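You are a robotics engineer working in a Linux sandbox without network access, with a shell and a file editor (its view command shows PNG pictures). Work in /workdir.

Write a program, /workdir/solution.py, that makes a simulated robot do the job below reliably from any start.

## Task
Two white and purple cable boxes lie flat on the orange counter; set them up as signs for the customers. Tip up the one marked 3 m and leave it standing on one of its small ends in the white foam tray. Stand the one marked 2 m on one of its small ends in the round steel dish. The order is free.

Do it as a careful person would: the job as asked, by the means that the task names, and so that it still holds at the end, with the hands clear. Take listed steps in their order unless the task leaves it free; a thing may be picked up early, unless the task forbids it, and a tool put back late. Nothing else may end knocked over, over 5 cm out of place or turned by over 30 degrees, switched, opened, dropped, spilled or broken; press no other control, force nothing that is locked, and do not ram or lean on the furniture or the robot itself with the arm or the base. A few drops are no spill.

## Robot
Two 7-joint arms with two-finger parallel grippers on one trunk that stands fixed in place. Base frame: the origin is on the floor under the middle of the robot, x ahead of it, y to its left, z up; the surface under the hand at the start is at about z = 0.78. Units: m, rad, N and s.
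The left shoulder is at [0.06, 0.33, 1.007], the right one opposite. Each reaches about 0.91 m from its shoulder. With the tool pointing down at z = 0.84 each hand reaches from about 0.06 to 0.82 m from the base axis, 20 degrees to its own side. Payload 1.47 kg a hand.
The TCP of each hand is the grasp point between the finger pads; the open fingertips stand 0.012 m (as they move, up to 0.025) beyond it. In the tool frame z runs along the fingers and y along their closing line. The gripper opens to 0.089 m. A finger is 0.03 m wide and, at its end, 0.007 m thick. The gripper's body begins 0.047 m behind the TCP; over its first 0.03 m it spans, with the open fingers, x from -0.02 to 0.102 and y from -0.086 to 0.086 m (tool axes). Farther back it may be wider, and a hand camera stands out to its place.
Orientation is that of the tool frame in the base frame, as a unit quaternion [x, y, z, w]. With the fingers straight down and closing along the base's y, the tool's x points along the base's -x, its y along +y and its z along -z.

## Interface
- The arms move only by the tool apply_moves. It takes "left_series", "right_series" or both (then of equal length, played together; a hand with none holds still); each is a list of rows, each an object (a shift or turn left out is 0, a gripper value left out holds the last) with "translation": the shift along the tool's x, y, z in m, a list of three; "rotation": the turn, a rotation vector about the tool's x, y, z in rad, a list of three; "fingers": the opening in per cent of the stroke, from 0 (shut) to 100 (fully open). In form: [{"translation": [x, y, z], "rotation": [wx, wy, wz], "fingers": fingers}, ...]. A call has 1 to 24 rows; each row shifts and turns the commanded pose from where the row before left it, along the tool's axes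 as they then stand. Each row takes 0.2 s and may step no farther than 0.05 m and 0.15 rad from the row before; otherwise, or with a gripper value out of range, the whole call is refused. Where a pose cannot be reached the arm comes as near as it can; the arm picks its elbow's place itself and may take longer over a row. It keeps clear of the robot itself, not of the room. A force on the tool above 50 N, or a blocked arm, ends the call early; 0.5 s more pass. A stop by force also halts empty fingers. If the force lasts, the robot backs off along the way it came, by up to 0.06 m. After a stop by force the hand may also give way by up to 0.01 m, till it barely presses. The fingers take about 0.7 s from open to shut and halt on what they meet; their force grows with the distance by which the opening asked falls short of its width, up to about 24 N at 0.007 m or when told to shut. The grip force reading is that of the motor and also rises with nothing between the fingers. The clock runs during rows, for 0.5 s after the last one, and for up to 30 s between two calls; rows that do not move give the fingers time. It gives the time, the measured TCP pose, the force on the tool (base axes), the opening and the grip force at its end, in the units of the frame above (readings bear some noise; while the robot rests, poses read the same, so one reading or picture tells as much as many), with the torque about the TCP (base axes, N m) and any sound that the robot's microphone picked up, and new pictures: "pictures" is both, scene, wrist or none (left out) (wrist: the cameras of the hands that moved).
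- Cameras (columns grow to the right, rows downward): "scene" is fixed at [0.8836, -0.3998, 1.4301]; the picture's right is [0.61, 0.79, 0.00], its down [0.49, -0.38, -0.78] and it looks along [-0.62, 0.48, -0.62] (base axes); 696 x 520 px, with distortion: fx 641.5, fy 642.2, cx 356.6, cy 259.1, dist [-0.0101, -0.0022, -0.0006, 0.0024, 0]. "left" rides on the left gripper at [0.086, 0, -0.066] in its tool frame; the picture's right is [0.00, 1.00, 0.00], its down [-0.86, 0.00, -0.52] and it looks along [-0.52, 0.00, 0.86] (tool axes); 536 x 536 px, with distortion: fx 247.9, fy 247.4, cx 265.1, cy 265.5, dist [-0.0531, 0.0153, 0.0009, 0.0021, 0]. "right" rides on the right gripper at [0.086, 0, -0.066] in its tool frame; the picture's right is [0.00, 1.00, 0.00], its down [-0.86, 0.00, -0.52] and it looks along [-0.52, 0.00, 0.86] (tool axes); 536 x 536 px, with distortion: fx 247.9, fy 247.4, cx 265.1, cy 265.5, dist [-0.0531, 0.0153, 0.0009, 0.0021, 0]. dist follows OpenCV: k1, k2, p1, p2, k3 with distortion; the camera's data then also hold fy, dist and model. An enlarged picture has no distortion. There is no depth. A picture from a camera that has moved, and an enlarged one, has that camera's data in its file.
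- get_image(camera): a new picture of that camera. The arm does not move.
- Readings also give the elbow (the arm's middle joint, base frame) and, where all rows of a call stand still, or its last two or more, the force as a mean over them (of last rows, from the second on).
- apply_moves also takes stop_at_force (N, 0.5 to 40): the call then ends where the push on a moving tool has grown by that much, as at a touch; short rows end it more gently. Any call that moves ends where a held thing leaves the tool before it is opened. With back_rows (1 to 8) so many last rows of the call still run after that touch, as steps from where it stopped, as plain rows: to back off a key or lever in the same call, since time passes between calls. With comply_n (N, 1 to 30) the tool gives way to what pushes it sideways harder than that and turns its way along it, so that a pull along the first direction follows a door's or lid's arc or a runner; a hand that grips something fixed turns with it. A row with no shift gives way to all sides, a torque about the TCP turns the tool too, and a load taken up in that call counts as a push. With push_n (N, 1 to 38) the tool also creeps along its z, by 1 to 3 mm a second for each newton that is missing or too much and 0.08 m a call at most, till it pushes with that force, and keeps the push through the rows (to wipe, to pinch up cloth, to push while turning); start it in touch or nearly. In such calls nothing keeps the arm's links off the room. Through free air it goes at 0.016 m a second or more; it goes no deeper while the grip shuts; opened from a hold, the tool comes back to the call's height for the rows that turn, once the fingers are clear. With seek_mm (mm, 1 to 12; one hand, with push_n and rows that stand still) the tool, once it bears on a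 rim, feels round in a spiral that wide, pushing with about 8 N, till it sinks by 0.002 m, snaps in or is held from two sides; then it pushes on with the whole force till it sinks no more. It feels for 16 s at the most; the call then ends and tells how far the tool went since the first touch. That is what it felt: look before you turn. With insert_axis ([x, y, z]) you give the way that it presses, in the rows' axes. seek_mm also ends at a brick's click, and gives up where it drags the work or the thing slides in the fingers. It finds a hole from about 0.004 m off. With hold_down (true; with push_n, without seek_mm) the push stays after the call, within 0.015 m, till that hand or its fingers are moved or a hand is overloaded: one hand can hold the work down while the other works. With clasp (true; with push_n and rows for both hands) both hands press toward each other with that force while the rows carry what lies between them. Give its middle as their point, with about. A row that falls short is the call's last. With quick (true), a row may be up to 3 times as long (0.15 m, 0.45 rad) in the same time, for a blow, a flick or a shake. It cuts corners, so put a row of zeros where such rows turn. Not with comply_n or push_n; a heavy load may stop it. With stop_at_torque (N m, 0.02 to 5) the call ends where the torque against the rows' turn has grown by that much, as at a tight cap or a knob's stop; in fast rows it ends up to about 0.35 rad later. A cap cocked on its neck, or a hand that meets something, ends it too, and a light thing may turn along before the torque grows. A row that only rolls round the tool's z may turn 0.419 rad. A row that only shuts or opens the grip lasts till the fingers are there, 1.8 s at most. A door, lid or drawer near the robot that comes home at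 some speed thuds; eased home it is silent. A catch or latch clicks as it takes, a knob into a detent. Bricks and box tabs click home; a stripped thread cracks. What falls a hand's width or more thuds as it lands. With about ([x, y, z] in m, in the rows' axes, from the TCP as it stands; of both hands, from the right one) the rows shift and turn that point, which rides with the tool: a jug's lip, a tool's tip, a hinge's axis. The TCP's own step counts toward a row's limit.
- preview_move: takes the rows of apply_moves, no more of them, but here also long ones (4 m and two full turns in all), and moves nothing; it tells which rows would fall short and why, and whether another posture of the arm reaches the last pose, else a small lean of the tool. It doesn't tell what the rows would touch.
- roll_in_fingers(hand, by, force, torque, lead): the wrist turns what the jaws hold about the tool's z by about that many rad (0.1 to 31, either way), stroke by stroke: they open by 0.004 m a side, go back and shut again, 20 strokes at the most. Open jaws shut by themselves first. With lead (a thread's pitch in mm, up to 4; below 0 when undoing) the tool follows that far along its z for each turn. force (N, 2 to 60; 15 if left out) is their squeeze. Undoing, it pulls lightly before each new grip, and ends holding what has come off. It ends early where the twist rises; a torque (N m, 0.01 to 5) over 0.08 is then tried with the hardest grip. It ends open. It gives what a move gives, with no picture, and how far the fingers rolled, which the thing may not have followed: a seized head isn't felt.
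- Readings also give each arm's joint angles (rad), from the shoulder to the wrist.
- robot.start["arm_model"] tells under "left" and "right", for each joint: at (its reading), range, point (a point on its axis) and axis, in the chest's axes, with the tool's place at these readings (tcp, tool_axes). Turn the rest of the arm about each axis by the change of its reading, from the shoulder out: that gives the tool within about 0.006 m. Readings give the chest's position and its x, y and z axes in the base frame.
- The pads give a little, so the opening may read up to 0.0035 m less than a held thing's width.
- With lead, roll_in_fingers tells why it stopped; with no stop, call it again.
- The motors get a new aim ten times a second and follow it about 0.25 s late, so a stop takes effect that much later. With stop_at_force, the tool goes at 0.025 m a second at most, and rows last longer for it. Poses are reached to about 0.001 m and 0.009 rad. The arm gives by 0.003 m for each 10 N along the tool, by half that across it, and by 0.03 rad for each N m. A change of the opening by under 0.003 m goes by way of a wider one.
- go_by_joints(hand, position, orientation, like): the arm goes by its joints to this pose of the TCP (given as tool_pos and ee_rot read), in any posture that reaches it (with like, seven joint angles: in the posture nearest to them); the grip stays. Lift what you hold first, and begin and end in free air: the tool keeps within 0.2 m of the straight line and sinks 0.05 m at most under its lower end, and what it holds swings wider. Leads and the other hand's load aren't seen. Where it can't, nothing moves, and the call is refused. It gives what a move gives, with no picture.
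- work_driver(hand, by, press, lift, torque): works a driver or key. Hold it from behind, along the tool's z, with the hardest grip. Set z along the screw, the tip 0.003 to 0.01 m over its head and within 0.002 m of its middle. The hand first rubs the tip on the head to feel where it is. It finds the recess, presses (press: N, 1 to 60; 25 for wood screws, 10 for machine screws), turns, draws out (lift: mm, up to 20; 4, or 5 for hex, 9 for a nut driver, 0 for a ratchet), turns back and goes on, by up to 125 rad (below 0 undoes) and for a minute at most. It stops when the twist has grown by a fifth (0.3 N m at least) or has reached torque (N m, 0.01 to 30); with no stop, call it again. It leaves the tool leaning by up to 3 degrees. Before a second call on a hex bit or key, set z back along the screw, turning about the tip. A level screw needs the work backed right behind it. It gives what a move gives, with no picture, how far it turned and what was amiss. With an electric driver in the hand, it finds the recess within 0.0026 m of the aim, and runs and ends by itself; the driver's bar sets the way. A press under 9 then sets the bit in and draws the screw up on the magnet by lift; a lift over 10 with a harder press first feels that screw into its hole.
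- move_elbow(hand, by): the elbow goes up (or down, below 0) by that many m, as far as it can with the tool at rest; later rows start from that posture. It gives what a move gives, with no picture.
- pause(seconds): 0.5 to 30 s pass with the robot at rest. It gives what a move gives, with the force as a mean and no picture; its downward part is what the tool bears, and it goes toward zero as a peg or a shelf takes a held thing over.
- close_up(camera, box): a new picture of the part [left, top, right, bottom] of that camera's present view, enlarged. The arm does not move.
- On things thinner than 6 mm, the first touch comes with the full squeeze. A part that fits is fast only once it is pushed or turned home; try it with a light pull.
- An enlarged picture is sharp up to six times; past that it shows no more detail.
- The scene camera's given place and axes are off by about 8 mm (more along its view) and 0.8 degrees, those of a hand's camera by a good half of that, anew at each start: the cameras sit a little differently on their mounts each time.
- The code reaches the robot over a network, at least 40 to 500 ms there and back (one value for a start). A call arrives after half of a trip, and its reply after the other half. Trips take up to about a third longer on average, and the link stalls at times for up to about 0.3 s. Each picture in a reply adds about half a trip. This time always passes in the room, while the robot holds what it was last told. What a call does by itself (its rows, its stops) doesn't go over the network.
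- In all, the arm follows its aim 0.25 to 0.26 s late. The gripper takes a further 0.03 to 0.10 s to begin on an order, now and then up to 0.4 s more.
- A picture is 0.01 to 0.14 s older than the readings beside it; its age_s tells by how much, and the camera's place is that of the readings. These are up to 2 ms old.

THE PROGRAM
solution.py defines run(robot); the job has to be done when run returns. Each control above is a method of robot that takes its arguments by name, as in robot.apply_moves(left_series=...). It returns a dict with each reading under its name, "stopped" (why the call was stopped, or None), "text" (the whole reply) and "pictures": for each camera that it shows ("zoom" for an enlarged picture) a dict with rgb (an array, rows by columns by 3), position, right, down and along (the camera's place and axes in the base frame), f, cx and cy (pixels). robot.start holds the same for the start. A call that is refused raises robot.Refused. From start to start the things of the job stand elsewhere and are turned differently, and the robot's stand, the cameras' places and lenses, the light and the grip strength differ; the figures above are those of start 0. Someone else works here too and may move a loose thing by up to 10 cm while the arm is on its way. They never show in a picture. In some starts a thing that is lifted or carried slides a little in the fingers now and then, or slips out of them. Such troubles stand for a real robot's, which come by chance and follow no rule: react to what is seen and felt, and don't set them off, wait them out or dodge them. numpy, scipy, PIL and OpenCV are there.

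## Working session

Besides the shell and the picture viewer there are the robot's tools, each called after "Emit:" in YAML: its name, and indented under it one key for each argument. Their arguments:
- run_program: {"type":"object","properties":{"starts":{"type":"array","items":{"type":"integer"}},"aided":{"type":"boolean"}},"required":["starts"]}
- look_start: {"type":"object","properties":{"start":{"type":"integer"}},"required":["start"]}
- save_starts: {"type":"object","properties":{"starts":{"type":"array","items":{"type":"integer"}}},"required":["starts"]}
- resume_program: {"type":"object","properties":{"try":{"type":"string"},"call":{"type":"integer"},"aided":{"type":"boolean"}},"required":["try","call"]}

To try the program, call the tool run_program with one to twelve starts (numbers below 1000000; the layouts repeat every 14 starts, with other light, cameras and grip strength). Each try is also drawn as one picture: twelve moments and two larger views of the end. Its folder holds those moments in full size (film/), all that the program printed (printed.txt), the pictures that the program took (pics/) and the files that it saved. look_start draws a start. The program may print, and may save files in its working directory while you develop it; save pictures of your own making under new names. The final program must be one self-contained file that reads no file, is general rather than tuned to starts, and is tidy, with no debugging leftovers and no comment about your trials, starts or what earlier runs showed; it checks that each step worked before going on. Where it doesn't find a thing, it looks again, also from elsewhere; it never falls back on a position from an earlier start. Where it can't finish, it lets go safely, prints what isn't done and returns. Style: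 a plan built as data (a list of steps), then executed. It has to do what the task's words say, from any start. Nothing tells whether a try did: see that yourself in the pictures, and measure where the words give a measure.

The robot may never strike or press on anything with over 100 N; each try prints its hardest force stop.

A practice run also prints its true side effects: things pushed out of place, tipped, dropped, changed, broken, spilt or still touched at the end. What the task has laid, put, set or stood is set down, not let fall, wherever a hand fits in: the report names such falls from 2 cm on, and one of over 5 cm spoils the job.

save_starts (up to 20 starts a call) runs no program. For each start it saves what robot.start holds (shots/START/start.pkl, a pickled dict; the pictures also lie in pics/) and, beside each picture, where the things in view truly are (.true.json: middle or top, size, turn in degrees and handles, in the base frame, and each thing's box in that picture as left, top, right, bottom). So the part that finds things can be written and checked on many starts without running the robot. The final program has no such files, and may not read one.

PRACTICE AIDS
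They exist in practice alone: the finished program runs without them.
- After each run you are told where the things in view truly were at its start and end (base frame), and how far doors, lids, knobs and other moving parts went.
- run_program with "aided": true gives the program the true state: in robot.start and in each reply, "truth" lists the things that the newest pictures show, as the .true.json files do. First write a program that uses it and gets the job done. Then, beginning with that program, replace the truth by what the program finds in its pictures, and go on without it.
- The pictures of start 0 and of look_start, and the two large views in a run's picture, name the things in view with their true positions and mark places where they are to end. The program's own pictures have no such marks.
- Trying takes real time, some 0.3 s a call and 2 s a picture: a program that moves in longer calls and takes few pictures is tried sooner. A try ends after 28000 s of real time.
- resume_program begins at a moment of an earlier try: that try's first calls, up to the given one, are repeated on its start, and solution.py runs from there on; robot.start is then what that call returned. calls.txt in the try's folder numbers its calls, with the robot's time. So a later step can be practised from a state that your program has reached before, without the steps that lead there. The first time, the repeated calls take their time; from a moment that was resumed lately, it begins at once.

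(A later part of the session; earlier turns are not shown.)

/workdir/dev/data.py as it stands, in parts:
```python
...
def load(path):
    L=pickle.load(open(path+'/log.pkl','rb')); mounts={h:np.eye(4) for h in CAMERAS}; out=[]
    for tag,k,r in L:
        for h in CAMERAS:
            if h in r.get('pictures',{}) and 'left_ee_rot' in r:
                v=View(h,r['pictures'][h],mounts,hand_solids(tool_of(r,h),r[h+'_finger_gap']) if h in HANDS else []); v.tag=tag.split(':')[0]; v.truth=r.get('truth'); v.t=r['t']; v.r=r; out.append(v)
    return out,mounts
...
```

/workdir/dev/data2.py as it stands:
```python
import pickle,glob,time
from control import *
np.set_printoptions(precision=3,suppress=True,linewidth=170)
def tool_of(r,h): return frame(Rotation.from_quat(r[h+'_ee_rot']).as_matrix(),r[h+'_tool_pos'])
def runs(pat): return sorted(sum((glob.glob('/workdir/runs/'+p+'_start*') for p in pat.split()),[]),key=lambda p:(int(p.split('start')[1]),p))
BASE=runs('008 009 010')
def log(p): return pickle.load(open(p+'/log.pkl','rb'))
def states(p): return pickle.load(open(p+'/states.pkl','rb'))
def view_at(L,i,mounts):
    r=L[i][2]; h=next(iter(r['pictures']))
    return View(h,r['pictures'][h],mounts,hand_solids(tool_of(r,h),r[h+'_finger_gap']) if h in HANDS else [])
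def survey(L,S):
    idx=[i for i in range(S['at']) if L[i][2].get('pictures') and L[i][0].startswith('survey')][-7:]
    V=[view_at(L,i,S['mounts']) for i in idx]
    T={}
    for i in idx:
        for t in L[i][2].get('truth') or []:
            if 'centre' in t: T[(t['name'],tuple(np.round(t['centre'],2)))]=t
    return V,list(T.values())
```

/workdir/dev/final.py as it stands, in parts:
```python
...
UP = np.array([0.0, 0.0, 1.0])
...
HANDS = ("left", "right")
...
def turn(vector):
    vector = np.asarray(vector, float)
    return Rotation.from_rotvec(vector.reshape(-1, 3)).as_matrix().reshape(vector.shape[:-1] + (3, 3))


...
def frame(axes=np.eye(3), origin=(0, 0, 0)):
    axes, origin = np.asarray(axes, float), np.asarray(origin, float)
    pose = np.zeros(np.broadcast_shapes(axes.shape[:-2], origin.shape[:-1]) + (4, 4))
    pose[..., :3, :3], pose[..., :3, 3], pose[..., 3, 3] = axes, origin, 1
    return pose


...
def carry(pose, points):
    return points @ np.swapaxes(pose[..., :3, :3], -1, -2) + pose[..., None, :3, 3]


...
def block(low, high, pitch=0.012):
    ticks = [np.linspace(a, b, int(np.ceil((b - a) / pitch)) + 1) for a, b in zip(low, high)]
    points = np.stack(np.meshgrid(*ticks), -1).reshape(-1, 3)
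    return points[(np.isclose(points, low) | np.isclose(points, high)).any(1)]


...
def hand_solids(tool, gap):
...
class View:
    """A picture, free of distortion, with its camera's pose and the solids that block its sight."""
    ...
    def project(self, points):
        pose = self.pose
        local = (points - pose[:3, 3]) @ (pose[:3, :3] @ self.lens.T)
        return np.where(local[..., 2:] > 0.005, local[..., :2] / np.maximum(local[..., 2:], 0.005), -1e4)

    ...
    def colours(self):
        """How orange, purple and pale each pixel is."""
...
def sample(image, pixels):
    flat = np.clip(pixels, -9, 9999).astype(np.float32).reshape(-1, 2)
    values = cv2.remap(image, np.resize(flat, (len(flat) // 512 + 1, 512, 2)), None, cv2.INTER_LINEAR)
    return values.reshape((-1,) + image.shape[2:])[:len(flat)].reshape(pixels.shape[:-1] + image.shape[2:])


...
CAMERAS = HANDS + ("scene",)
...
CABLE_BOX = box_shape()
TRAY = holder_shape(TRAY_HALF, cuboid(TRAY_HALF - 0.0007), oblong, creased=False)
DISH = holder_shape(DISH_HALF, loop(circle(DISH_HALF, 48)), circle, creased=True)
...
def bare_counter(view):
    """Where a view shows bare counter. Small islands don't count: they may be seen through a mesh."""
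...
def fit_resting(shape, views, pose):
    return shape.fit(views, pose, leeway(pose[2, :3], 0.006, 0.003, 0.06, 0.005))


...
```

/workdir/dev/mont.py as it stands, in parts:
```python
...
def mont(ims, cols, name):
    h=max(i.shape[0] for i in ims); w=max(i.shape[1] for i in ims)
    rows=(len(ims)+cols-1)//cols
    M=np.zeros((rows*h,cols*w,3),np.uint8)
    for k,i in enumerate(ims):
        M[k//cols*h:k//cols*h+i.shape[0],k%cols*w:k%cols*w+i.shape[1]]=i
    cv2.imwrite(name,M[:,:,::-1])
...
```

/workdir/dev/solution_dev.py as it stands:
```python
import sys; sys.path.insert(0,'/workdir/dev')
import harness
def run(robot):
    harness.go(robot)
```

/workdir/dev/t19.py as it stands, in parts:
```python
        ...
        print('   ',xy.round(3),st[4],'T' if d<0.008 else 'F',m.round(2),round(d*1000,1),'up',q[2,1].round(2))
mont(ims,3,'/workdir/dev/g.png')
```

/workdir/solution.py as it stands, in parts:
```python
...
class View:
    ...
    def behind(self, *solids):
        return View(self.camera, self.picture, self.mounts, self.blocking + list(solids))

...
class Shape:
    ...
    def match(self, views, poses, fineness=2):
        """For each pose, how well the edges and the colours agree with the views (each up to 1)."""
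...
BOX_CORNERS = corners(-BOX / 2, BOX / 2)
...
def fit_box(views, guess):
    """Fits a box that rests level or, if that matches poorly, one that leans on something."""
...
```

Emit:
save_starts:
  starts: [1040,1041,1042,1043,1044,1045,1046,1047,1048,1049,1050,1051,1052,1053,1054,1055,1056,1057,1058,1059]

```text
shots/1040: start.pkl, pics/000_scene.true.json, pics/000_right.true.json, pics/000_left.true.json
shots/1041: start.pkl, pics/000_scene.true.json, pics/000_right.true.json, pics/000_left.true.json
shots/1042: start.pkl, pics/000_scene.true.json, pics/000_right.true.json, pics/000_left.true.json
shots/1043: start.pkl, pics/000_scene.true.json, pics/000_right.true.json, pics/000_left.true.json
shots/1044: start.pkl, pics/000_scene.true.json, pics/000_right.true.json, pics/000_left.true.json
shots/1045: start.pkl, pics/000_scene.true.json, pics/000_right.true.json, pics/000_left.true.json
shots/1046: start.pkl, pics/000_scene.true.json, pics/000_right.true.json, pics/000_left.true.json
shots/1047: start.pkl, pics/000_scene.true.json, pics/000_right.true.json, pics/000_left.true.json
shots/1048: start.pkl, pics/000_scene.true.json, pics/000_right.true.json, pics/000_left.true.json
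shots/1049: start.pkl, pics/000_scene.true.json, pics/000_right.true.json, pics/000_left.true.json
shots/1050: start.pkl, pics/000_scene.true.json, pics/000_right.true.json, pics/000_left.true.json
shots/1051: start.pkl, pics/000_scene.true.json, pics/000_right.true.json, pics/000_left.true.json
shots/1052: start.pkl, pics/000_scene.true.json, pics/000_right.true.json, pics/000_left.true.json
shots/1053: start.pkl, pics/000_scene.true.json, pics/000_right.true.json, pics/000_left.true.json
shots/1054: start.pkl, pics/000_scene.true.json, pics/000_right.true.json, pics/000_left.true.json
shots/1055: start.pkl, pics/000_scene.true.json, pics/000_right.true.json, pics/000_left.true.json
shots/1056: start.pkl, pics/000_scene.true.json, pics/000_right.true.json, pics/000_left.true.json
shots/1057: start.pkl, pics/000_scene.true.json, pics/000_right.true.json, pics/000_left.true.json
shots/1058: start.pkl, pics/000_scene.true.json, pics/000_right.true.json, pics/000_left.true.json
shots/1059: start.pkl, pics/000_scene.true.json, pics/000_right.true.json, pics/000_left.true.json
```

Emit:
save_starts:
  starts: [1060,1061,1062,1063,1064,1065,1066,1067,1068,1069,1070,1071,1072,1073,1074,1075,1076,1077,1078,1079]

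```text
shots/1060: start.pkl, pics/000_scene.true.json, pics/000_right.true.json, pics/000_left.true.json
shots/1061: start.pkl, pics/000_scene.true.json, pics/000_right.true.json, pics/000_left.true.json
shots/1062: start.pkl, pics/000_scene.true.json, pics/000_right.true.json, pics/000_left.true.json
shots/1063: start.pkl, pics/000_scene.true.json, pics/000_right.true.json, pics/000_left.true.json
shots/1064: start.pkl, pics/000_scene.true.json, pics/000_right.true.json, pics/000_left.true.json
shots/1065: start.pkl, pics/000_scene.true.json, pics/000_right.true.json, pics/000_left.true.json
shots/1066: start.pkl, pics/000_scene.true.json, pics/000_right.true.json, pics/000_left.true.json
shots/1067: start.pkl, pics/000_scene.true.json, pics/000_right.true.json, pics/000_left.true.json
shots/1068: start.pkl, pics/000_scene.true.json, pics/000_right.true.json, pics/000_left.true.json
shots/1069: start.pkl, pics/000_scene.true.json, pics/000_right.true.json, pics/000_left.true.json
shots/1070: start.pkl, pics/000_scene.true.json, pics/000_right.true.json, pics/000_left.true.json
shots/1071: start.pkl, pics/000_scene.true.json, pics/000_right.true.json, pics/000_left.true.json
shots/1072: start.pkl, pics/000_scene.true.json, pics/000_right.true.json, pics/000_left.true.json
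shots/1073: start.pkl, pics/000_scene.true.json, pics/000_right.true.json, pics/000_left.true.json
shots/1074: start.pkl, pics/000_scene.true.json, pics/000_right.true.json, pics/000_left.true.json
shots/1075: start.pkl, pics/000_scene.true.json, pics/000_right.true.json, pics/000_left.true.json
shots/1076: start.pkl, pics/000_scene.true.json, pics/000_right.true.json, pics/000_left.true.json
shots/1077: start.pkl, pics/000_scene.true.json, pics/000_right.true.json, pics/000_left.true.json
shots/1078: start.pkl, pics/000_scene.true.json, pics/000_right.true.json, pics/000_left.true.json
shots/1079: start.pkl, pics/000_scene.true.json, pics/000_right.true.json, pics/000_left.true.json
```

```bash
cd /workdir && ls shots | wc -l && python3 -c "
import json
d=json.load(open('shots/1003/pics/000_scene.true.json'))
d=d if isinstance(d,list) else d.get('things',d)
for t in d:
    if any(k in t['name'] for k in ('cable','tray','dish')): print(t)
" | cut -c1-420; cat dev/mont.py
```

```text
100
{'name': 'boxed cable', 'centre': [0.423, 0.031, 0.795], 'size': [0.07, 0.14, 0.03], 'yaw': -148.0, 'tilt': 0, 'foot_top_z': [0.78, 0.81], 'box': [342, 293, 402, 366]}
{'name': 'foam screen tray', 'centre': [0.66, 0.15, 0.787], 'size': [0.18, 0.092, 0.014], 'yaw': 84.0, 'tilt': 0, 'foot_top_z': [0.78, 0.794], 'box': [459, 337, 574, 420]}
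{'name': 'boxed cable', 'centre': [0.498, -0.177, 0.795], 'size': [0.07, 0.14, 0.03], 'yaw': 31.0, 'tilt': 0, 'foot_top_z': [0.78, 0.81], 'box': [265, 371, 341, 461]}
{'name': 'steel screw dish', 'centre': [0.358, 0.338, 0.792], 'size': [0.092, 0.09, 0.025], 'yaw': 80.0, 'tilt': 0, 'foot_top_z': [0.78, 0.805], 'box': [443, 225, 487, 259]}
import pickle, numpy as np, cv2, sys
def mont(ims, cols, name):
    h=max(i.shape[0] for i in ims); w=max(i.shape[1] for i in ims)
    rows=(len(ims)+cols-1)//cols
    M=np.zeros((rows*h,cols*w,3),np.uint8)
    for k,i in enumerate(ims):
        M[k//cols*h:k//cols*h+i.shape[0],k%cols*w:k%cols*w+i.shape[1]]=i
    cv2.imwrite(name,M[:,:,::-1])
if __name__=='__main__':
  for cam in ['scene','left','right']:
    for part,rng in enumerate([range(0,6),range(6,12),range(12,18)]):
        ims=[]
        for s in rng:
            d=pickle.load(open(f'shots/{s}/start.pkl','rb'))
            im=d['pictures'][cam]['rgb'].copy()
            cv2.putText(im,str(s),(5,25),0,1,(255,255,0),2)
            ims.append(im)
        mont(ims,3,f'dev/m_{cam}{part}.png')
```

```bash
cd /workdir/dev && cat > t22.py <<'EOF'
"""Colour margins over the saved starts."""
import json,os
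from data2 import *
rows=[]
for s in sorted(map(int,os.listdir('/workdir/shots'))):
    d=pickle.load(open(f'/workdir/shots/{s}/start.pkl','rb')); mounts=dict.fromkeys(CAMERAS,np.eye(4))
    for cam in CAMERAS:
        v=View(cam,d['pictures'][cam],mounts,hand_solids(tool_of(d,cam),d[cam+'_finger_gap']) if cam in HANDS else [])
        r,g,b=cv2.split(v.smooth); lev=(r+g+b)/3+10; m=((r-b)/lev>0.4)&(r>g)&(g>b)&(v.clear>0)
        bare=bare_counter(v)[m].mean()
        row=dict(s=s,cam=cam,rb=np.percentile(((r-b)/lev)[m],15),gb=np.percentile(((g-b)/lev)[m],15),red=np.median(r[m]),bare=bare,noise=np.median(np.abs(v.rgb[...,0]-r)[m]))
        T=json.load(open(f'/workdir/shots/{s}/pics/000_{cam}.true.json')); T=T if isinstance(T,list) else T['things']
        for t in T:
            shape={'boxed cable':CABLE_BOX,'foam screen tray':TRAY,'steel screw dish':DISH}.get(t['name'])
            if shape is None: continue
            P=frame(turn(np.radians(t['yaw'])*UP),t['centre'])
            seen=sample(v.clear,v.project(carry(P,shape.points))).mean()
            if seen<0.9: continue
            q,mm=fit_resting(shape,[v],P); k=t['name'].split()[-1]
            row[k]=np.minimum(row.get(k,9),mm)
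        rows.append(row)
pickle.dump(rows,open('/tmp/margins.pkl','wb'))
for cams in (HANDS,('scene',)):
    R=[r for r in rows if r['cam'] in cams]; print(cams)
    for k in ('rb','gb','red','bare','noise'):
        o=sorted(R,key=lambda r:r[k]); print(' ',k,'median %.2f'%o[len(o)//2][k],'low',[(r['s'],r['cam'][0],round(float(r[k]),2)) for r in o[:3]],'high',[(r['s'],r['cam'][0],round(float(r[k]),2)) for r in o[-2:]])
    for k in ('cable','tray','dish'):
        for i,n in enumerate(('edge','colour')):
            o=sorted([r for r in R if k in r],key=lambda r:r[k][i])
            if o: print(' ',k,n,len(o),'median %.2f'%o[len(o)//2][k][i],'low',[(r['s'],r['cam'][0],round(float(r[k][i]),2)) for r in o[:5]])
EOF
time timeout 570 python3 t22.py
```

```text
('left', 'right')
  rb median 0.85 low [(1050, 'l', 0.65), (1038, 'l', 0.73), (19, 'l', 0.75)] high [(1002, 'r', 0.97), (1024, 'r', 0.97)]
  gb median 0.39 low [(16, 'r', 0.35), (1050, 'l', 0.36), (12, 'r', 0.36)] high [(1064, 'l', 0.43), (1072, 'r', 0.43)]
  red median 185.76 low [(1035, 'r', 145.24), (3, 'r', 147.86), (1075, 'l', 148.74)] high [(1072, 'l', 253.48), (1073, 'l', 254.29)]
  bare median 0.88 low [(1062, 'r', 0.82), (1051, 'l', 0.82), (1034, 'r', 0.82)] high [(1063, 'r', 0.92), (1027, 'l', 0.93)]
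  noise median 0.37 low [(1025, 'l', 0.3), (1005, 'r', 0.3), (1057, 'l', 0.3)] high [(1004, 'l', 0.54), (1010, 'l', 0.59)]
  cable edge 190 median 0.75 low [(1054, 'l', 0.58), (1079, 'l', 0.68), (1011, 'l', 0.68), (1051, 'l', 0.69), (1009, 'l', 0.69)]
  cable colour 190 median 0.90 low [(1020, 'r', 0.67), (1034, 'r', 0.69), (1062, 'r', 0.71), (1017, 'r', 0.73), (1028, 'r', 0.73)]
  tray edge 70 median 0.78 low [(1064, 'l', 0.65), (5, 'l', 0.67), (1052, 'l', 0.68), (12, 'l', 0.68), (1051, 'l', 0.69)]
  tray colour 70 median 0.93 low [(1051, 'l', 0.76), (18, 'l', 0.8), (7, 'l', 0.8), (12, 'l', 0.81), (1072, 'l', 0.81)]
  dish edge 120 median 0.77 low [(12, 'l', 0.6), (1054, 'l', 0.71), (1027, 'l', 0.72), (1055, 'l', 0.72), (1032, 'l', 0.73)]
  dish colour 120 median 0.93 low [(1050, 'l', 0.65), (3, 'r', 0.8), (1027, 'l', 0.82), (3, 'l', 0.84), (1055, 'l', 0.86)]
('scene',)
  rb median 0.85 low [(1064, 's', 0.63), (1071, 's', 0.74), (5, 's', 0.77)] high [(1003, 's', 0.96), (12, 's', 0.97)]
  gb median 0.40 low [(1030, 's', 0.36), (16, 's', 0.37), (10, 's', 0.37)] high [(1003, 's', 0.44), (1064, 's', 0.44)]
  red median 188.40 low [(5, 's', 151.99), (1036, 's', 153.66), (1044, 's', 156.22)] high [(7, 's', 254.18), (1064, 's', 254.22)]
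  bare median 0.89 low [(1064, 's', 0.75), (1020, 's', 0.83), (1067, 's', 0.84)] high [(1008, 's', 0.92), (17, 's', 0.92)]
  noise median 0.51 low [(7, 's', 0.35), (1017, 's', 0.37), (1043, 's', 0.39)] high [(1002, 's', 0.69), (1052, 's', 0.7)]
  cable edge 100 median 0.73 low [(1076, 's', 0.62), (1023, 's', 0.65), (10, 's', 0.66), (1048, 's', 0.66), (12, 's', 0.67)]
  cable colour 100 median 0.89 low [(1071, 's', 0.68), (1029, 's', 0.68), (4, 's', 0.76), (1078, 's', 0.78), (3, 's', 0.78)]
  tray edge 96 median 0.82 low [(1058, 's', 0.52), (1023, 's', 0.57), (1079, 's', 0.67), (8, 's', 0.67), (1003, 's', 0.7)]
  tray colour 96 median 0.93 low [(1058, 's', 0.58), (16, 's', 0.77), (1079, 's', 0.78), (1023, 's', 0.81), (8, 's', 0.85)]
  dish edge 100 median 0.76 low [(1045, 's', 0.62), (1030, 's', 0.62), (8, 's', 0.63), (1002, 's', 0.63), (1003, 's', 0.65)]
  dish colour 100 median 0.92 low [(5, 's', 0.83), (3, 's', 0.84), (1036, 's', 0.85), (1056, 's', 0.86), (9, 's', 0.86)]
real	1m55.672s
user	1m54.422s
sys	0m1.959s
```

```bash
cd /workdir/dev && python3 - <<'EOF'
from data2 import *
from mont import mont
ims=[];cl=[]
for s,cam in ((1050,'left'),(1020,'right'),(1034,'right'),(1054,'left'),(1051,'left'),(1035,'right')):
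    d=pickle.load(open(f'/workdir/shots/{s}/start.pkl','rb'))
    v=View(cam,d['pictures'][cam],dict.fromkeys(CAMERAS,np.eye(4)))
    a=v.rgb[:400].copy(); cv2.putText(a,f'{s} {cam}',(5,25),0,0.8,(255,255,0),2)
    c=v.colours[:400]; b=(c[...,:1]*(255,128,0)+c[...,1:2]*(160,0,255)+c[...,2:]*(255,255,255)).clip(0,255).astype(np.uint8)
    ims+= [cv2.resize(a,None,fx=.65,fy=.65,interpolation=cv2.INTER_AREA),cv2.resize(b,None,fx=.65,fy=.65,interpolation=cv2.INTER_AREA)]
mont(ims,4,'/workdir/dev/g.png')
EOF
```

```text
(no output)
```

View /workdir/dev/g.png

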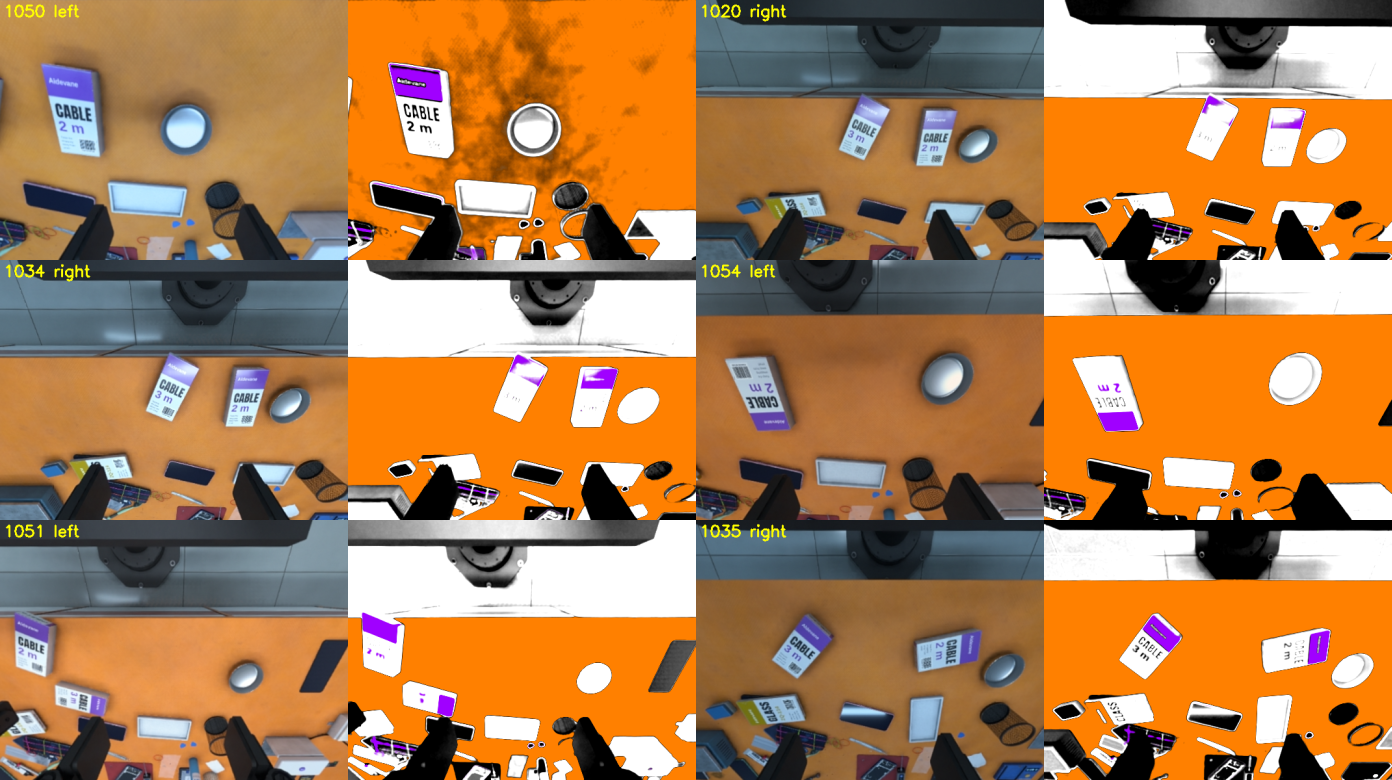

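```bash
cd /workdir && cp dev/solution_dev.py solution.py
```

```text
(no output)
```

Emit:
run_program:
  starts: [1050,1020,1054,1064,1058,1051,1071,1035]
  aided: true

```text
start 1050: the program ran to its end; ended at 844 s after 288 calls; force stops 0; side effects: none; picture: runs/020_start1050/film.png
truly, at the start (base frame, m): boxed cable middle [0.392, -0.186, 0.795], turned 55.0 degrees; foam screen tray middle [0.61, 0.1, 0.787], turned 84.0 degrees; boxed cable middle [0.408, -0.003, 0.795], turned 82.0 degrees; steel screw dish middle [0.436, 0.185, 0.792], turned 76.0 degrees; pen pot middle [0.6, 0.28, 0.829], turned 90.0 degrees; phone middle [0.615, -0.115, 0.784], turned 162.0 degrees; opening pick middle [0.698, 0.209, 0.78], turned 110.0 degrees; opening pick middle [0.707, 0.169, 0.78], turned -120.0 degrees; alcohol bottle cap middle [0.79, 0.214, 0.898], turned -110.0 degrees; boxed screen guard middle [0.582, -0.395, 0.795], turned -173.0 degrees; orange rubber band middle [0.737, -0.195, 0.781]; phone middle [0.575, -0.4, 0.784], turned 176.0 degrees; steel tweezers middle [0.753, -0.107, 0.781], turned 61.0 degrees; pink rubber band middle [0.727, -0.237, 0.781]; green rubber band middle [0.734, -0.227, 0.784]; tweezers spring leg middle [0.755, -0.103, 0.785], turned to -0.0 degrees (shut 0.0, open 3.0)
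truly, at the end (base frame, m): boxed cable middle [0.61, 0.102, 0.854], turned -96.0 degrees; foam screen tray middle [0.61, 0.1, 0.787], turned 84.0 degrees; boxed cable middle [0.436, 0.185, 0.861], turned 42.0 degrees; steel screw dish middle [0.436, 0.185, 0.792], turned 76.0 degrees; new phone screen middle [0.39, 0.55, 0.781], turned 90.0 degrees
truly, parts that move: tweezers spring leg turns from 0 (shut) to 3 (open) degrees: -0 at the start, -0 to -0 on the way, -0 at the end; UV lamp start button slides from 0 (shut) to 2 (open) mm: -0 at the start, -0 to -0 on the way, -0 at the end; glue remover rod turns from 0 (shut) to 360 (open) degrees: 0 at the start, 0 to 0 on the way, 0 at the end; glue remover power button slides from 0 (shut) to 2 (open) mm: -0 at the start, -0 to -0 on the way, -0 at the end
!! confirm 2 Setback("the box isn't seen standing in the round steel dish")
!! plan_way 2 Setback("the box or the round steel dish wasn't found")
!! plan_way 2 Setback("the box or the round steel dish wasn't found")
!! plan_way 2 Setback("the box or the round steel dish wasn't found")
!! plan_way 2 Setback("the box or the round steel dish wasn't found")
!! plan_way 2 Setback("the box or the round steel dish wasn't found")
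!! plan_way 2 Setback("the box or the round steel dish wasn't found")
!! plan_way 2 Setback("the box or the round steel dish wasn't found")
!! plan_way 2 Setback("the box or the round steel dish wasn't found")
!! plan_way 2 Setback("the box or the round steel dish wasn't found")
!! plan_way 2 Setback("the box or the round steel dish wasn't found")
!! plan_way 2 Setback("the box or the round steel dish wasn't found")
!! plan_way 2 Setback("the box or the round steel dish wasn't found")
!! plan_way 2 Setback("the box or the round steel dish wasn't found")
Not done: the 2 m box doesn't stand in the round steel dish.

start 1020: the program ran to its end; ended at 216 s after 91 calls; force stops 0; side effects: none; picture: runs/020_start1020/film.png
truly, at the start (base frame, m): boxed cable middle [0.377, -0.176, 0.795], turned 65.0 degrees; foam screen tray middle [0.667, 0.129, 0.787], turned 87.0 degrees; boxed cable middle [0.4, 0.0, 0.795], turned 90.0 degrees; steel screw dish middle [0.418, 0.115, 0.792], turned -172.0 degrees; pen pot middle [0.65, 0.28, 0.829], turned 90.0 degrees
truly, at the end (base frame, m): boxed cable middle [0.662, 0.128, 0.854], turned -78.0 degrees; foam screen tray middle [0.666, 0.13, 0.787], turned 87.0 degrees; boxed cable middle [0.42, 0.112, 0.86], turned 52.0 degrees; steel screw dish middle [0.42, 0.112, 0.792], turned -174.0 degrees
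truly, parts that move: tweezers spring leg turns from 0 (shut) to 3 (open) degrees: -0 at the start, -0 to -0 on the way, -0 at the end; glue remover rod turns from 0 (shut) to 360 (open) degrees: 0 at the start, 0 to 0 on the way, 0 at the end
Both boxes stand in their places.

start 1054: the program ran to its end; ended at 290 s after 115 calls; force stops 0; side effects: none; picture: runs/020_start1054/film.png
truly, at the start (base frame, m): boxed cable middle [0.426, -0.237, 0.795], turned -155.0 degrees; foam screen tray middle [0.66, 0.15, 0.787], turned 84.0 degrees; boxed cable middle [0.44, -0.003, 0.795], turned -88.0 degrees; steel screw dish middle [0.411, 0.342, 0.792], turned 169.0 degrees; pen pot middle [0.65, 0.33, 0.829], turned 90.0 degrees; phone middle [0.665, -0.065, 0.784], turned 162.0 degrees; opening pick middle [0.748, 0.259, 0.78], turned 110.0 degrees; opening pick middle [0.757, 0.219, 0.78], turned -120.0 degrees
truly, at the end (base frame, m): boxed cable middle [0.661, 0.151, 0.854], turned -96.0 degrees; foam screen tray middle [0.66, 0.15, 0.787], turned 84.0 degrees; boxed cable middle [0.409, 0.343, 0.861], turned 27.0 degrees; steel screw dish middle [0.408, 0.343, 0.792], turned 169.0 degrees; new phone screen middle [0.44, 0.6, 0.781], turned 90.0 degrees
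truly, parts that move: tweezers spring leg turns from 0 (shut) to 3 (open) degrees: -0 at the start, -0 to -0 on the way, -0 at the end; glue remover rod turns from 0 (shut) to 360 (open) degrees: 0 at the start, 0 to 0 on the way, 0 at the end; glue remover power button slides from 0 (shut) to 2 (open) mm: -0 at the start, -0 to -0 on the way, -0 at the end
!! take_hold 3 Setback('the box is no longer where it was')
Both boxes stand in their places.

start 1064: the program ran to its end; ended at 216 s after 90 calls; force stops 0; side effects: none; picture: runs/020_start1064/film.png
truly, at the start (base frame, m): boxed cable middle [0.392, -0.186, 0.795], turned 55.0 degrees; foam screen tray middle [0.61, 0.1, 0.787], turned 84.0 degrees; boxed cable middle [0.408, -0.003, 0.795], turned 82.0 degrees; steel screw dish middle [0.436, 0.185, 0.792], turned 76.0 degrees; pen pot middle [0.6, 0.28, 0.829], turned 90.0 degrees; opening pick middle [0.698, 0.21, 0.78], turned 110.0 degrees; alcohol bottle cap middle [0.79, 0.214, 0.898], turned -110.0 degrees; opening pick middle [0.707, 0.169, 0.78], turned -120.0 degrees; new phone screen middle [0.39, 0.55, 0.781], turned 90.0 degrees; UV lamp start button middle [0.692, 0.545, 0.888], slid to -0.0 (shut 0.0, open 0.002); phone middle [0.615, -0.115, 0.784], turned 162.0 degrees; alcohol bottle middle [0.79, 0.214, 0.841], turned -110.0 degrees; UV curing lamp middle [0.71, 0.545, 0.833], turned 90.0 degrees; boxed screen guard middle [0.582, -0.395, 0.795], turned -173.0 degrees
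truly, at the end (base frame, m): boxed cable middle [0.608, 0.1, 0.854], turned -96.0 degrees; foam screen tray middle [0.61, 0.1, 0.787], turned 84.0 degrees; boxed cable middle [0.436, 0.184, 0.859], turned 29.0 degrees; steel screw dish middle [0.436, 0.184, 0.792], turned 77.0 degrees; new phone screen middle [0.39, 0.55, 0.781], turned 90.0 degrees
truly, parts that move: UV lamp start button slides from 0 (shut) to 2 (open) mm: -0 at the start, -0 to -0 on the way, -0 at the end; glue remover rod turns from 0 (shut) to 360 (open) degrees: 0 at the start, 0 to 0 on the way, 0 at the end; tweezers spring leg turns from 0 (shut) to 3 (open) degrees: -0 at the start, -0 to -0 on the way, -0 at the end; glue remover power button slides from 0 (shut) to 2 (open) mm: -0 at the start, -0 to -0 on the way, -0 at the end
Both boxes stand in their places.

start 1058: the program ran to its end; ended at 376 s after 150 calls; force stops 0; side effects: none; picture: runs/020_start1058/film.png
truly, at the start (base frame, m): boxed cable middle [0.471, -0.376, 0.795], turned -55.0 degrees; foam screen tray middle [0.66, 0.05, 0.787], turned 84.0 degrees; boxed cable middle [0.442, 0.033, 0.795], turned -68.0 degrees; steel screw dish middle [0.367, 0.169, 0.792], turned 153.0 degrees; pen pot middle [0.65, 0.23, 0.829], turned 90.0 degrees; phone middle [0.665, -0.165, 0.784], turned 162.0 degrees; opening pick middle [0.748, 0.16, 0.78], turned 110.0 degrees; opening pick middle [0.757, 0.119, 0.78], turned -120.0 degrees; alcohol bottle cap middle [0.84, 0.164, 0.898], turned -110.0 degrees; boxed screen guard middle [0.632, -0.445, 0.795], turned -173.0 degrees; phone middle [0.625, -0.45, 0.784], turned 176.0 degrees; alcohol bottle middle [0.84, 0.164, 0.841],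 turned -110.0 degrees
truly, at the end (base frame, m): boxed cable middle [0.663, 0.05, 0.854], turned -96.0 degrees; foam screen tray middle [0.66, 0.05, 0.787], turned 84.0 degrees; boxed cable middle [0.367, 0.169, 0.86], turned -22.0 degrees; steel screw dish middle [0.367, 0.169, 0.792], turned 153.0 degrees
truly, parts that move: UV lamp start button slides from 0 (shut) to 2 (open) mm: -0 at the start, -0 to -0 on the way, -0 at the end; contact cleaner spray button slides from 0 (shut) to 2 (open) mm: -0 at the start, -0 to -0 on the way, -0 at the end; tweezers spring leg turns from 0 (shut) to 3 (open) degrees: -0 at the start, -0 to -0 on the way, -0 at the end; glue remover rod turns from 0 (shut) to 360 (open) degrees: 0 at the start, 0 to 0 on the way, 0 at the end
!! take_hold 3 Setback('the box is no longer where it was')
!! tip_up 2 Setback('the box has slid to the fingertips')
Both boxes stand in their places.

start 1051: the program ran to its end; ended at 218 s after 92 calls; force stops 0; side effects: none; picture: runs/020_start1051/film.png
truly, at the start (base frame, m): boxed cable middle [0.532, -0.089, 0.795], turned -20.0 degrees; foam screen tray middle [0.66, 0.15, 0.787], turned 84.0 degrees; boxed cable middle [0.373, -0.161, 0.795], turned 65.0 degrees; steel screw dish middle [0.462, 0.382, 0.792], turned 175.0 degrees; phone middle [0.665, -0.065, 0.784], turned 162.0 degrees
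truly, at the end (base frame, m): boxed cable middle [0.66, 0.148, 0.854], turned -96.0 degrees; foam screen tray middle [0.661, 0.15, 0.787], turned 84.0 degrees; boxed cable middle [0.462, 0.382, 0.86], turned 29.0 degrees; steel screw dish middle [0.463, 0.381, 0.792], turned 175.0 degrees; new phone screen middle [0.44, 0.6, 0.781], turned 90.0 degrees
truly, parts that move: tweezers spring leg turns from 0 (shut) to 3 (open) degrees: -0 at the start, -0 to -0 on the way, -0 at the end; glue remover rod turns from 0 (shut) to 360 (open) degrees: 0 at the start, 0 to 0 on the way, 0 at the end; glue remover power button slides from 0 (shut) to 2 (open) mm: -0 at the start, -0 to -0 on the way, -0 at the end
Both boxes stand in their places.

start 1071: the program ran to its end; ended at 214 s after 94 calls; force stops 0; side effects: none; picture: runs/020_start1071/film.png
truly, at the start (base frame, m): boxed cable middle [0.393, -0.278, 0.795], turned -124.0 degrees; foam screen tray middle [0.61, 0.05, 0.787], turned 84.0 degrees; boxed cable middle [0.479, -0.089, 0.795], turned -156.0 degrees; steel screw dish middle [0.363, 0.173, 0.792], turned 53.0 degrees; pen pot middle [0.6, 0.23, 0.829], turned 90.0 degrees; phone middle [0.615, -0.165, 0.784], turned 162.0 degrees; boxed screen guard middle [0.582, -0.445, 0.795], turned -173.0 degrees; phone middle [0.575, -0.45, 0.784], turned 176.0 degrees; opening pick middle [0.698, 0.16, 0.78], turned 110.0 degrees; alcohol bottle cap middle [0.79, 0.164, 0.898], turned -110.0 degrees; opening pick middle [0.707, 0.119, 0.78], turned -120.0 degrees; stretched pink rubber band middle [0.69, -0.38, 0.787]; new phone screen middle [0.39, 0.5, 0.781], turned 90.0 degrees; rubber-banded phone middle [0.706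, -0.386, 0.787], turned -21.0 degrees; stretched green rubber band middle [0.702, -0.398, 0.788]; pink rubber band middle [0.727, -0.287, 0.781]
truly, at the end (base frame, m): boxed cable middle [0.611, 0.051, 0.854], turned -96.0 degrees; foam screen tray middle [0.611, 0.05, 0.787], turned 84.0 degrees; boxed cable middle [0.363, 0.173, 0.86], turned 48.0 degrees; steel screw dish middle [0.363, 0.173, 0.792], turned 52.0 degrees; new phone screen middle [0.39, 0.5, 0.781], turned 90.0 degrees
truly, parts that move: UV lamp start button slides from 0 (shut) to 2 (open) mm: -0 at the start, -0 to -0 on the way, -0 at the end; tweezers spring leg turns from 0 (shut) to 3 (open) degrees: -0 at the start, -0 to -0 on the way, -0 at the end; glue remover rod turns from 0 (shut) to 360 (open) degrees: 0 at the start, 0 to 0 on the way, 0 at the end
Both boxes stand in their places.

start 1035: the program ran to its end; ended at 228 s after 91 calls; force stops 0; side effects: none; picture: runs/020_start1035/film.png
truly, at the start (base frame, m): boxed cable middle [0.395, -0.265, 0.795], turned 44.0 degrees; foam screen tray middle [0.629, 0.068, 0.787], turned 6.0 degrees; boxed cable middle [0.401, 0.075, 0.795], turned 12.0 degrees; steel screw dish middle [0.452, 0.232, 0.792], turned 47.0 degrees; phone middle [0.615, -0.115, 0.784], turned 162.0 degrees; pen pot middle [0.6, 0.28, 0.829], turned 90.0 degrees
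truly, at the end (base frame, m): boxed cable middle [0.629, 0.07, 0.854], turned 171.0 degrees; foam screen tray middle [0.629, 0.068, 0.787], turned 6.0 degrees; boxed cable middle [0.452, 0.231, 0.86], turned 3.0 degrees; steel screw dish middle [0.453, 0.232, 0.792], turned 48.0 degrees; new phone screen middle [0.39, 0.55, 0.781], turned 90.0 degrees
truly, parts that move: UV lamp start button slides from 0 (shut) to 2 (open) mm: -0 at the start, -0 to -0 on the way, -0 at the end; glue remover rod turns from 0 (shut) to 360 (open) degrees: 0 at the start, 0 to 0 on the way, 0 at the end; tweezers spring leg turns from 0 (shut) to 3 (open) degrees: -0 at the start, -0 to -0 on the way, -0 at the end; glue remover power button slides from 0 (shut) to 2 (open) mm: -0 at the start, -0 to -0 on the way, -0 at the end
Both boxes stand in their places.
```

```bash
cd /workdir && cp dev/fallback_014.py solution.py && grep -v "fit call" runs/020_start1050/out.txt | sed -n 34,52p | cut -c1-150; echo; grep -n -B12 -A3 "fingertips" runs/020_start1058/out.txt | cut -c1-150; cd dev && cat > t23.py <<'EOF'
import sys
from data2 import *
for name in sys.argv[1:]:
    p='/workdir/runs/'+name; L=log(p); SS=states(p)
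    for k in (0,2,3):
        if k>=len(SS): continue
        S=SS[k]; V,T=survey(L,S)
        B=[frame(turn(np.radians(t['yaw'])*UP)@turn([np.radians(t['tilt']),0,0]),t['centre']) for t in T if t['name']=='boxed cable']
        print(name,k,'boxes',[fit_box(V,b)[1].round(2) for b in B])
        V2=[v.behind(*[carry(b,BOX_CORNERS) for b in B]) for v in V]
        for t in T:
            shape={'foam screen tray':TRAY,'steel screw dish':DISH}.get(t['name'])
            if shape:
                q,m=fit_resting(shape,V2,frame(turn(np.radians(t['yaw'])*UP),t['centre']))
                print('    ',t['name'],m.round(2),[shape.match([v],q[None])[:,0].round(2).tolist() for v in V2])
EOF
python3 t23.py 020_start1050 | sed 's/0000[0-9]*//g; s/9999[0-9]*//g' | cut -c1-220
```

```text
   box 3 [0.6088, 0.1021, 0.8519] -95.5 90.0
   box 2 [0.4348, 0.1841, 0.859] 42.2 90.0
   holder white foam tray [0.6094, 0.099, 0.7859] -95.9 0.2
   TRUE [0.61, 0.102, 0.854] -96.0 90 [0.784, 0.924]
   TRUE [0.436, 0.185, 0.861] 42.0 90 [0.79, 0.931]
!! confirm 2 Setback("the box isn't seen standing in the round steel dish")
-- confirm 2 calls 94-93 t=233.5 cpu=0.0
-- clear_hands None calls 94-93 t=233.5 cpu=0.0
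-- survey None calls 94-108 t=280.8 cpu=18.6
   box 3 [0.6089, 0.1016, 0.8522] -95.8 90.0
   box 2 [0.4352, 0.1835, 0.8593] 42.3 90.1
   holder white foam tray [0.6095, 0.0985, 0.7866] -96.0 0.1
   TRUE [0.61, 0.102, 0.854] -96.0 90 [0.784, 0.924]
   TRUE [0.436, 0.185, 0.861] 42.0 90 [0.79, 0.931]
!! plan_way 2 Setback("the box or the round steel dish wasn't found")
-- plan_way 2 calls 109-108 t=280.8 cpu=0.0
-- clear_hands None calls 109-108 t=280.8 cpu=0.0
-- survey None calls 109-123 t=331.6 cpu=15.6
   box 3 [0.6088, 0.1023, 0.8517] -95.3 90.0

46-   holder round steel dish [0.3672, 0.1704, 0.7907] -112.0 0.1
47-   TRUE [0.663, 0.05, 0.854] -96.0 90 [0.784, 0.924]
48-   TRUE [0.442, 0.033, 0.795] -68.0 0 [0.78, 0.81]
49--- confirm 3 calls 83-82 t=201.7 cpu=0.0
50--- plan_way 2 calls 83-82 t=201.7 cpu=8.0
51--- reach_over 2 calls 83-84 t=226.6 cpu=0.0
52-   way left cost 1.8 end 1.0 tcp [0.0, 0.003, 0.01] lean 42 of 1710 rank [0]
53-      fit call 86 size 0.14 match [0.85 0.88] moved 1.0 [0.4416, 0.035, 0.7949] -68.0 0.1
54-      fit call 88 size 0.14 match [0.84 0.87] moved 0.4 [0.4413, 0.0354, 0.7949] -68.0 0.1
55-      fit call 91 size 0.14 match [0.8  0.88] moved 1.0 [0.4408, 0.0363, 0.7948] -68.0 0.0
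56--- take_hold 2 calls 85-91 t=238.6 cpu=0.6
57-      fit call 93 size 0.14 match [0.79 0.89] moved 13.6 [0.4385, 0.036, 0.8065] -67.7 5.9
58:!! tip_up 2 Setback('the box has slid to the fingertips')
59--- tip_up 2 calls 92-93 t=240.6 cpu=0.8
60--- clear_hands None calls 94-99 t=253.3 cpu=0.0
61--- survey None calls 100-114 t=281.0 cpu=16.4
020_start1050 0 boxes [array([0.8 , 0.93]), array([0.76, 0.9 ])]
     foam screen tray [0.85 0.98] [[0.82, 0.92], [0.83, 0.93], [0.83, 0.93], [0.8, 0.9], [0.72, 0.89], [0.81, 0.93], [0.81, 0.93]]
     steel screw dish [0.82 0.87] [[0.77, 0.71], [0.77, 0.78], [0.78, 0.81], [0.0, 0.0], [0.0, 0.0], [0.78, 0.93], [0.76, 0.92]]
020_start1050 2 boxes [array([0.61, 0.91]), array([0.61, 0.87])]
     foam screen tray [0.85 0.96] [[0.8, 0.85], [0.8, 0.88], [0.83, 0.84], [0.78, 0.88], [0.73, 0.88], [0.81, 0.91], [0.79, 0.89]]
     steel screw dish [0.81 0.56] [[0.73, 0.37], [0.73, 0.44], [0.71, 0.39], [0.0, 0.0], [0.0, 0.0], [0.72, 0.65], [0.67, 0.41]]
020_start1050 3 boxes [array([0.62, 0.88]), array([0.59, 0.85])]
     foam screen tray [0.85 0.95] [[0.82, 0.86], [0.72, 0.83], [0.82, 0.84], [0.8, 0.91], [0.78, 0.91], [0.81, 0.9], [0.79, 0.89]]
     steel screw dish [0.81 0.65] [[0.72, 0.39], [0.74, 0.44], [0.71, 0.44], [0.72, 0.77], [0.72, 0.6], [0.4, 0.0], [0.66, 0.35]]
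```

```bash
cd /workdir/dev && cat > t24.py <<'EOF'
import json,os
from data2 import *
X=[];ids=[]
for s in sorted(map(int,os.listdir('/workdir/shots'))):
    d=pickle.load(open(f'/workdir/shots/{s}/start.pkl','rb')); mounts=dict.fromkeys(CAMERAS,np.eye(4))
    for cam in CAMERAS:
        v=View(cam,d['pictures'][cam],mounts,hand_solids(tool_of(d,cam),d[cam+'_finger_gap']) if cam in HANDS else [])
        r,g,b=cv2.split(v.smooth); m=(r>1.15*g)&(g>1.15*b)&(b>20)
        c=np.median(v.smooth[m],0)
        T=json.load(open(f'/workdir/shots/{s}/pics/000_{cam}.true.json')); T=T if isinstance(T,list) else T['things']
        W=[]
        for t in T:
            if t['name']!='boxed cable': continue
            P=frame(turn(np.radians(t['yaw'])*UP),t['centre'])
            if sample(v.clear,v.project(carry(P,CABLE_BOX.points))).mean()<0.95: continue
            px=sample(v.smooth,v.project(carry(P,block((-0.02,-0.05,0.015),(0.02,0.01,0.0151),0.003))))
            W.append(np.median(px[px[:,1]>np.median(px[:,1])],0))
        if W: w=np.mean(W,0); X.append(np.r_[c,w,m.mean()]); ids.append((s,cam[0]))
X=np.array(X); c=np.log(X[:,[0,2]]/X[:,[1]]); w=np.log(X[:,[3,5]]/X[:,[4]])
print(len(X),'counter',np.median(X[:,:3],0),'white',np.median(X[:,3:6],0),'share',X[:,6].min())
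print('ratios',np.exp(np.median(c,0)),'std counter',c.std(0),'white',w.std(0),'resid',(w-c).std(0),'corr',[np.corrcoef(c[:,k],w[:,k])[0,1].round(2) for k in (0,1)],'slope',[np.polyfit(c[:,k],w[:,k],1)[0].round(2) for k in (0,1)])
c0=c-np.median(c,0); w0=w-np.median(w,0)
for i in np.argsort(-np.abs(np.c_[c0,w0]).max(1))[:10]: print(ids[i],c0[i].round(2),w0[i].round(2),X[i,:6].round())
EOF
python3 t24.py
```

```text
287 counter [186.272 121.669  64.092] white [197.349 223.874 243.236] share 0.29584714854111405
ratios [1.529 0.521] std counter [0.033 0.032] white [0.044 0.042] resid [0.046 0.048] corr [np.float64(0.32), np.float64(0.18)] slope [np.float64(0.42), np.float64(0.23)]
(1064, 's') [-0.2  -0.02] [ 0.12 -0.08] [254. 203. 104. 255. 255. 255.]
(1050, 'l') [-0.14  0.1 ] [-0.1   0.02] [180. 136.  78. 186. 232. 255.]
(12, 's') [ 0.1  -0.03] [ 0.12 -0.11] [204. 121.  61. 248. 247. 240.]
(1073, 'l') [-0.03 -0.01] [ 0.12 -0.08] [254. 172.  89. 254. 254. 255.]
(1072, 'l') [ 0.   -0.05] [ 0.11 -0.08] [253. 165.  82. 254. 255. 255.]
(1025, 'l') [ 0.03 -0.02] [ 0.11 -0.08] [249. 158.  81. 254. 255. 255.]
(1042, 'l') [-0.02 -0.01] [ 0.11 -0.08] [252. 168.  86. 254. 254. 255.]
(19, 'l') [-0.07  0.04] [-0.11  0.06] [155. 109.  59. 168. 210. 242.]
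(1007, 'l') [ 0.07 -0.05] [ 0.11 -0.06] [230. 140.  70. 225. 226. 231.]
(1053, 'r') [-0.03 -0.  ] [ 0.11 -0.08] [233. 157.  82. 253. 255. 255.]
```

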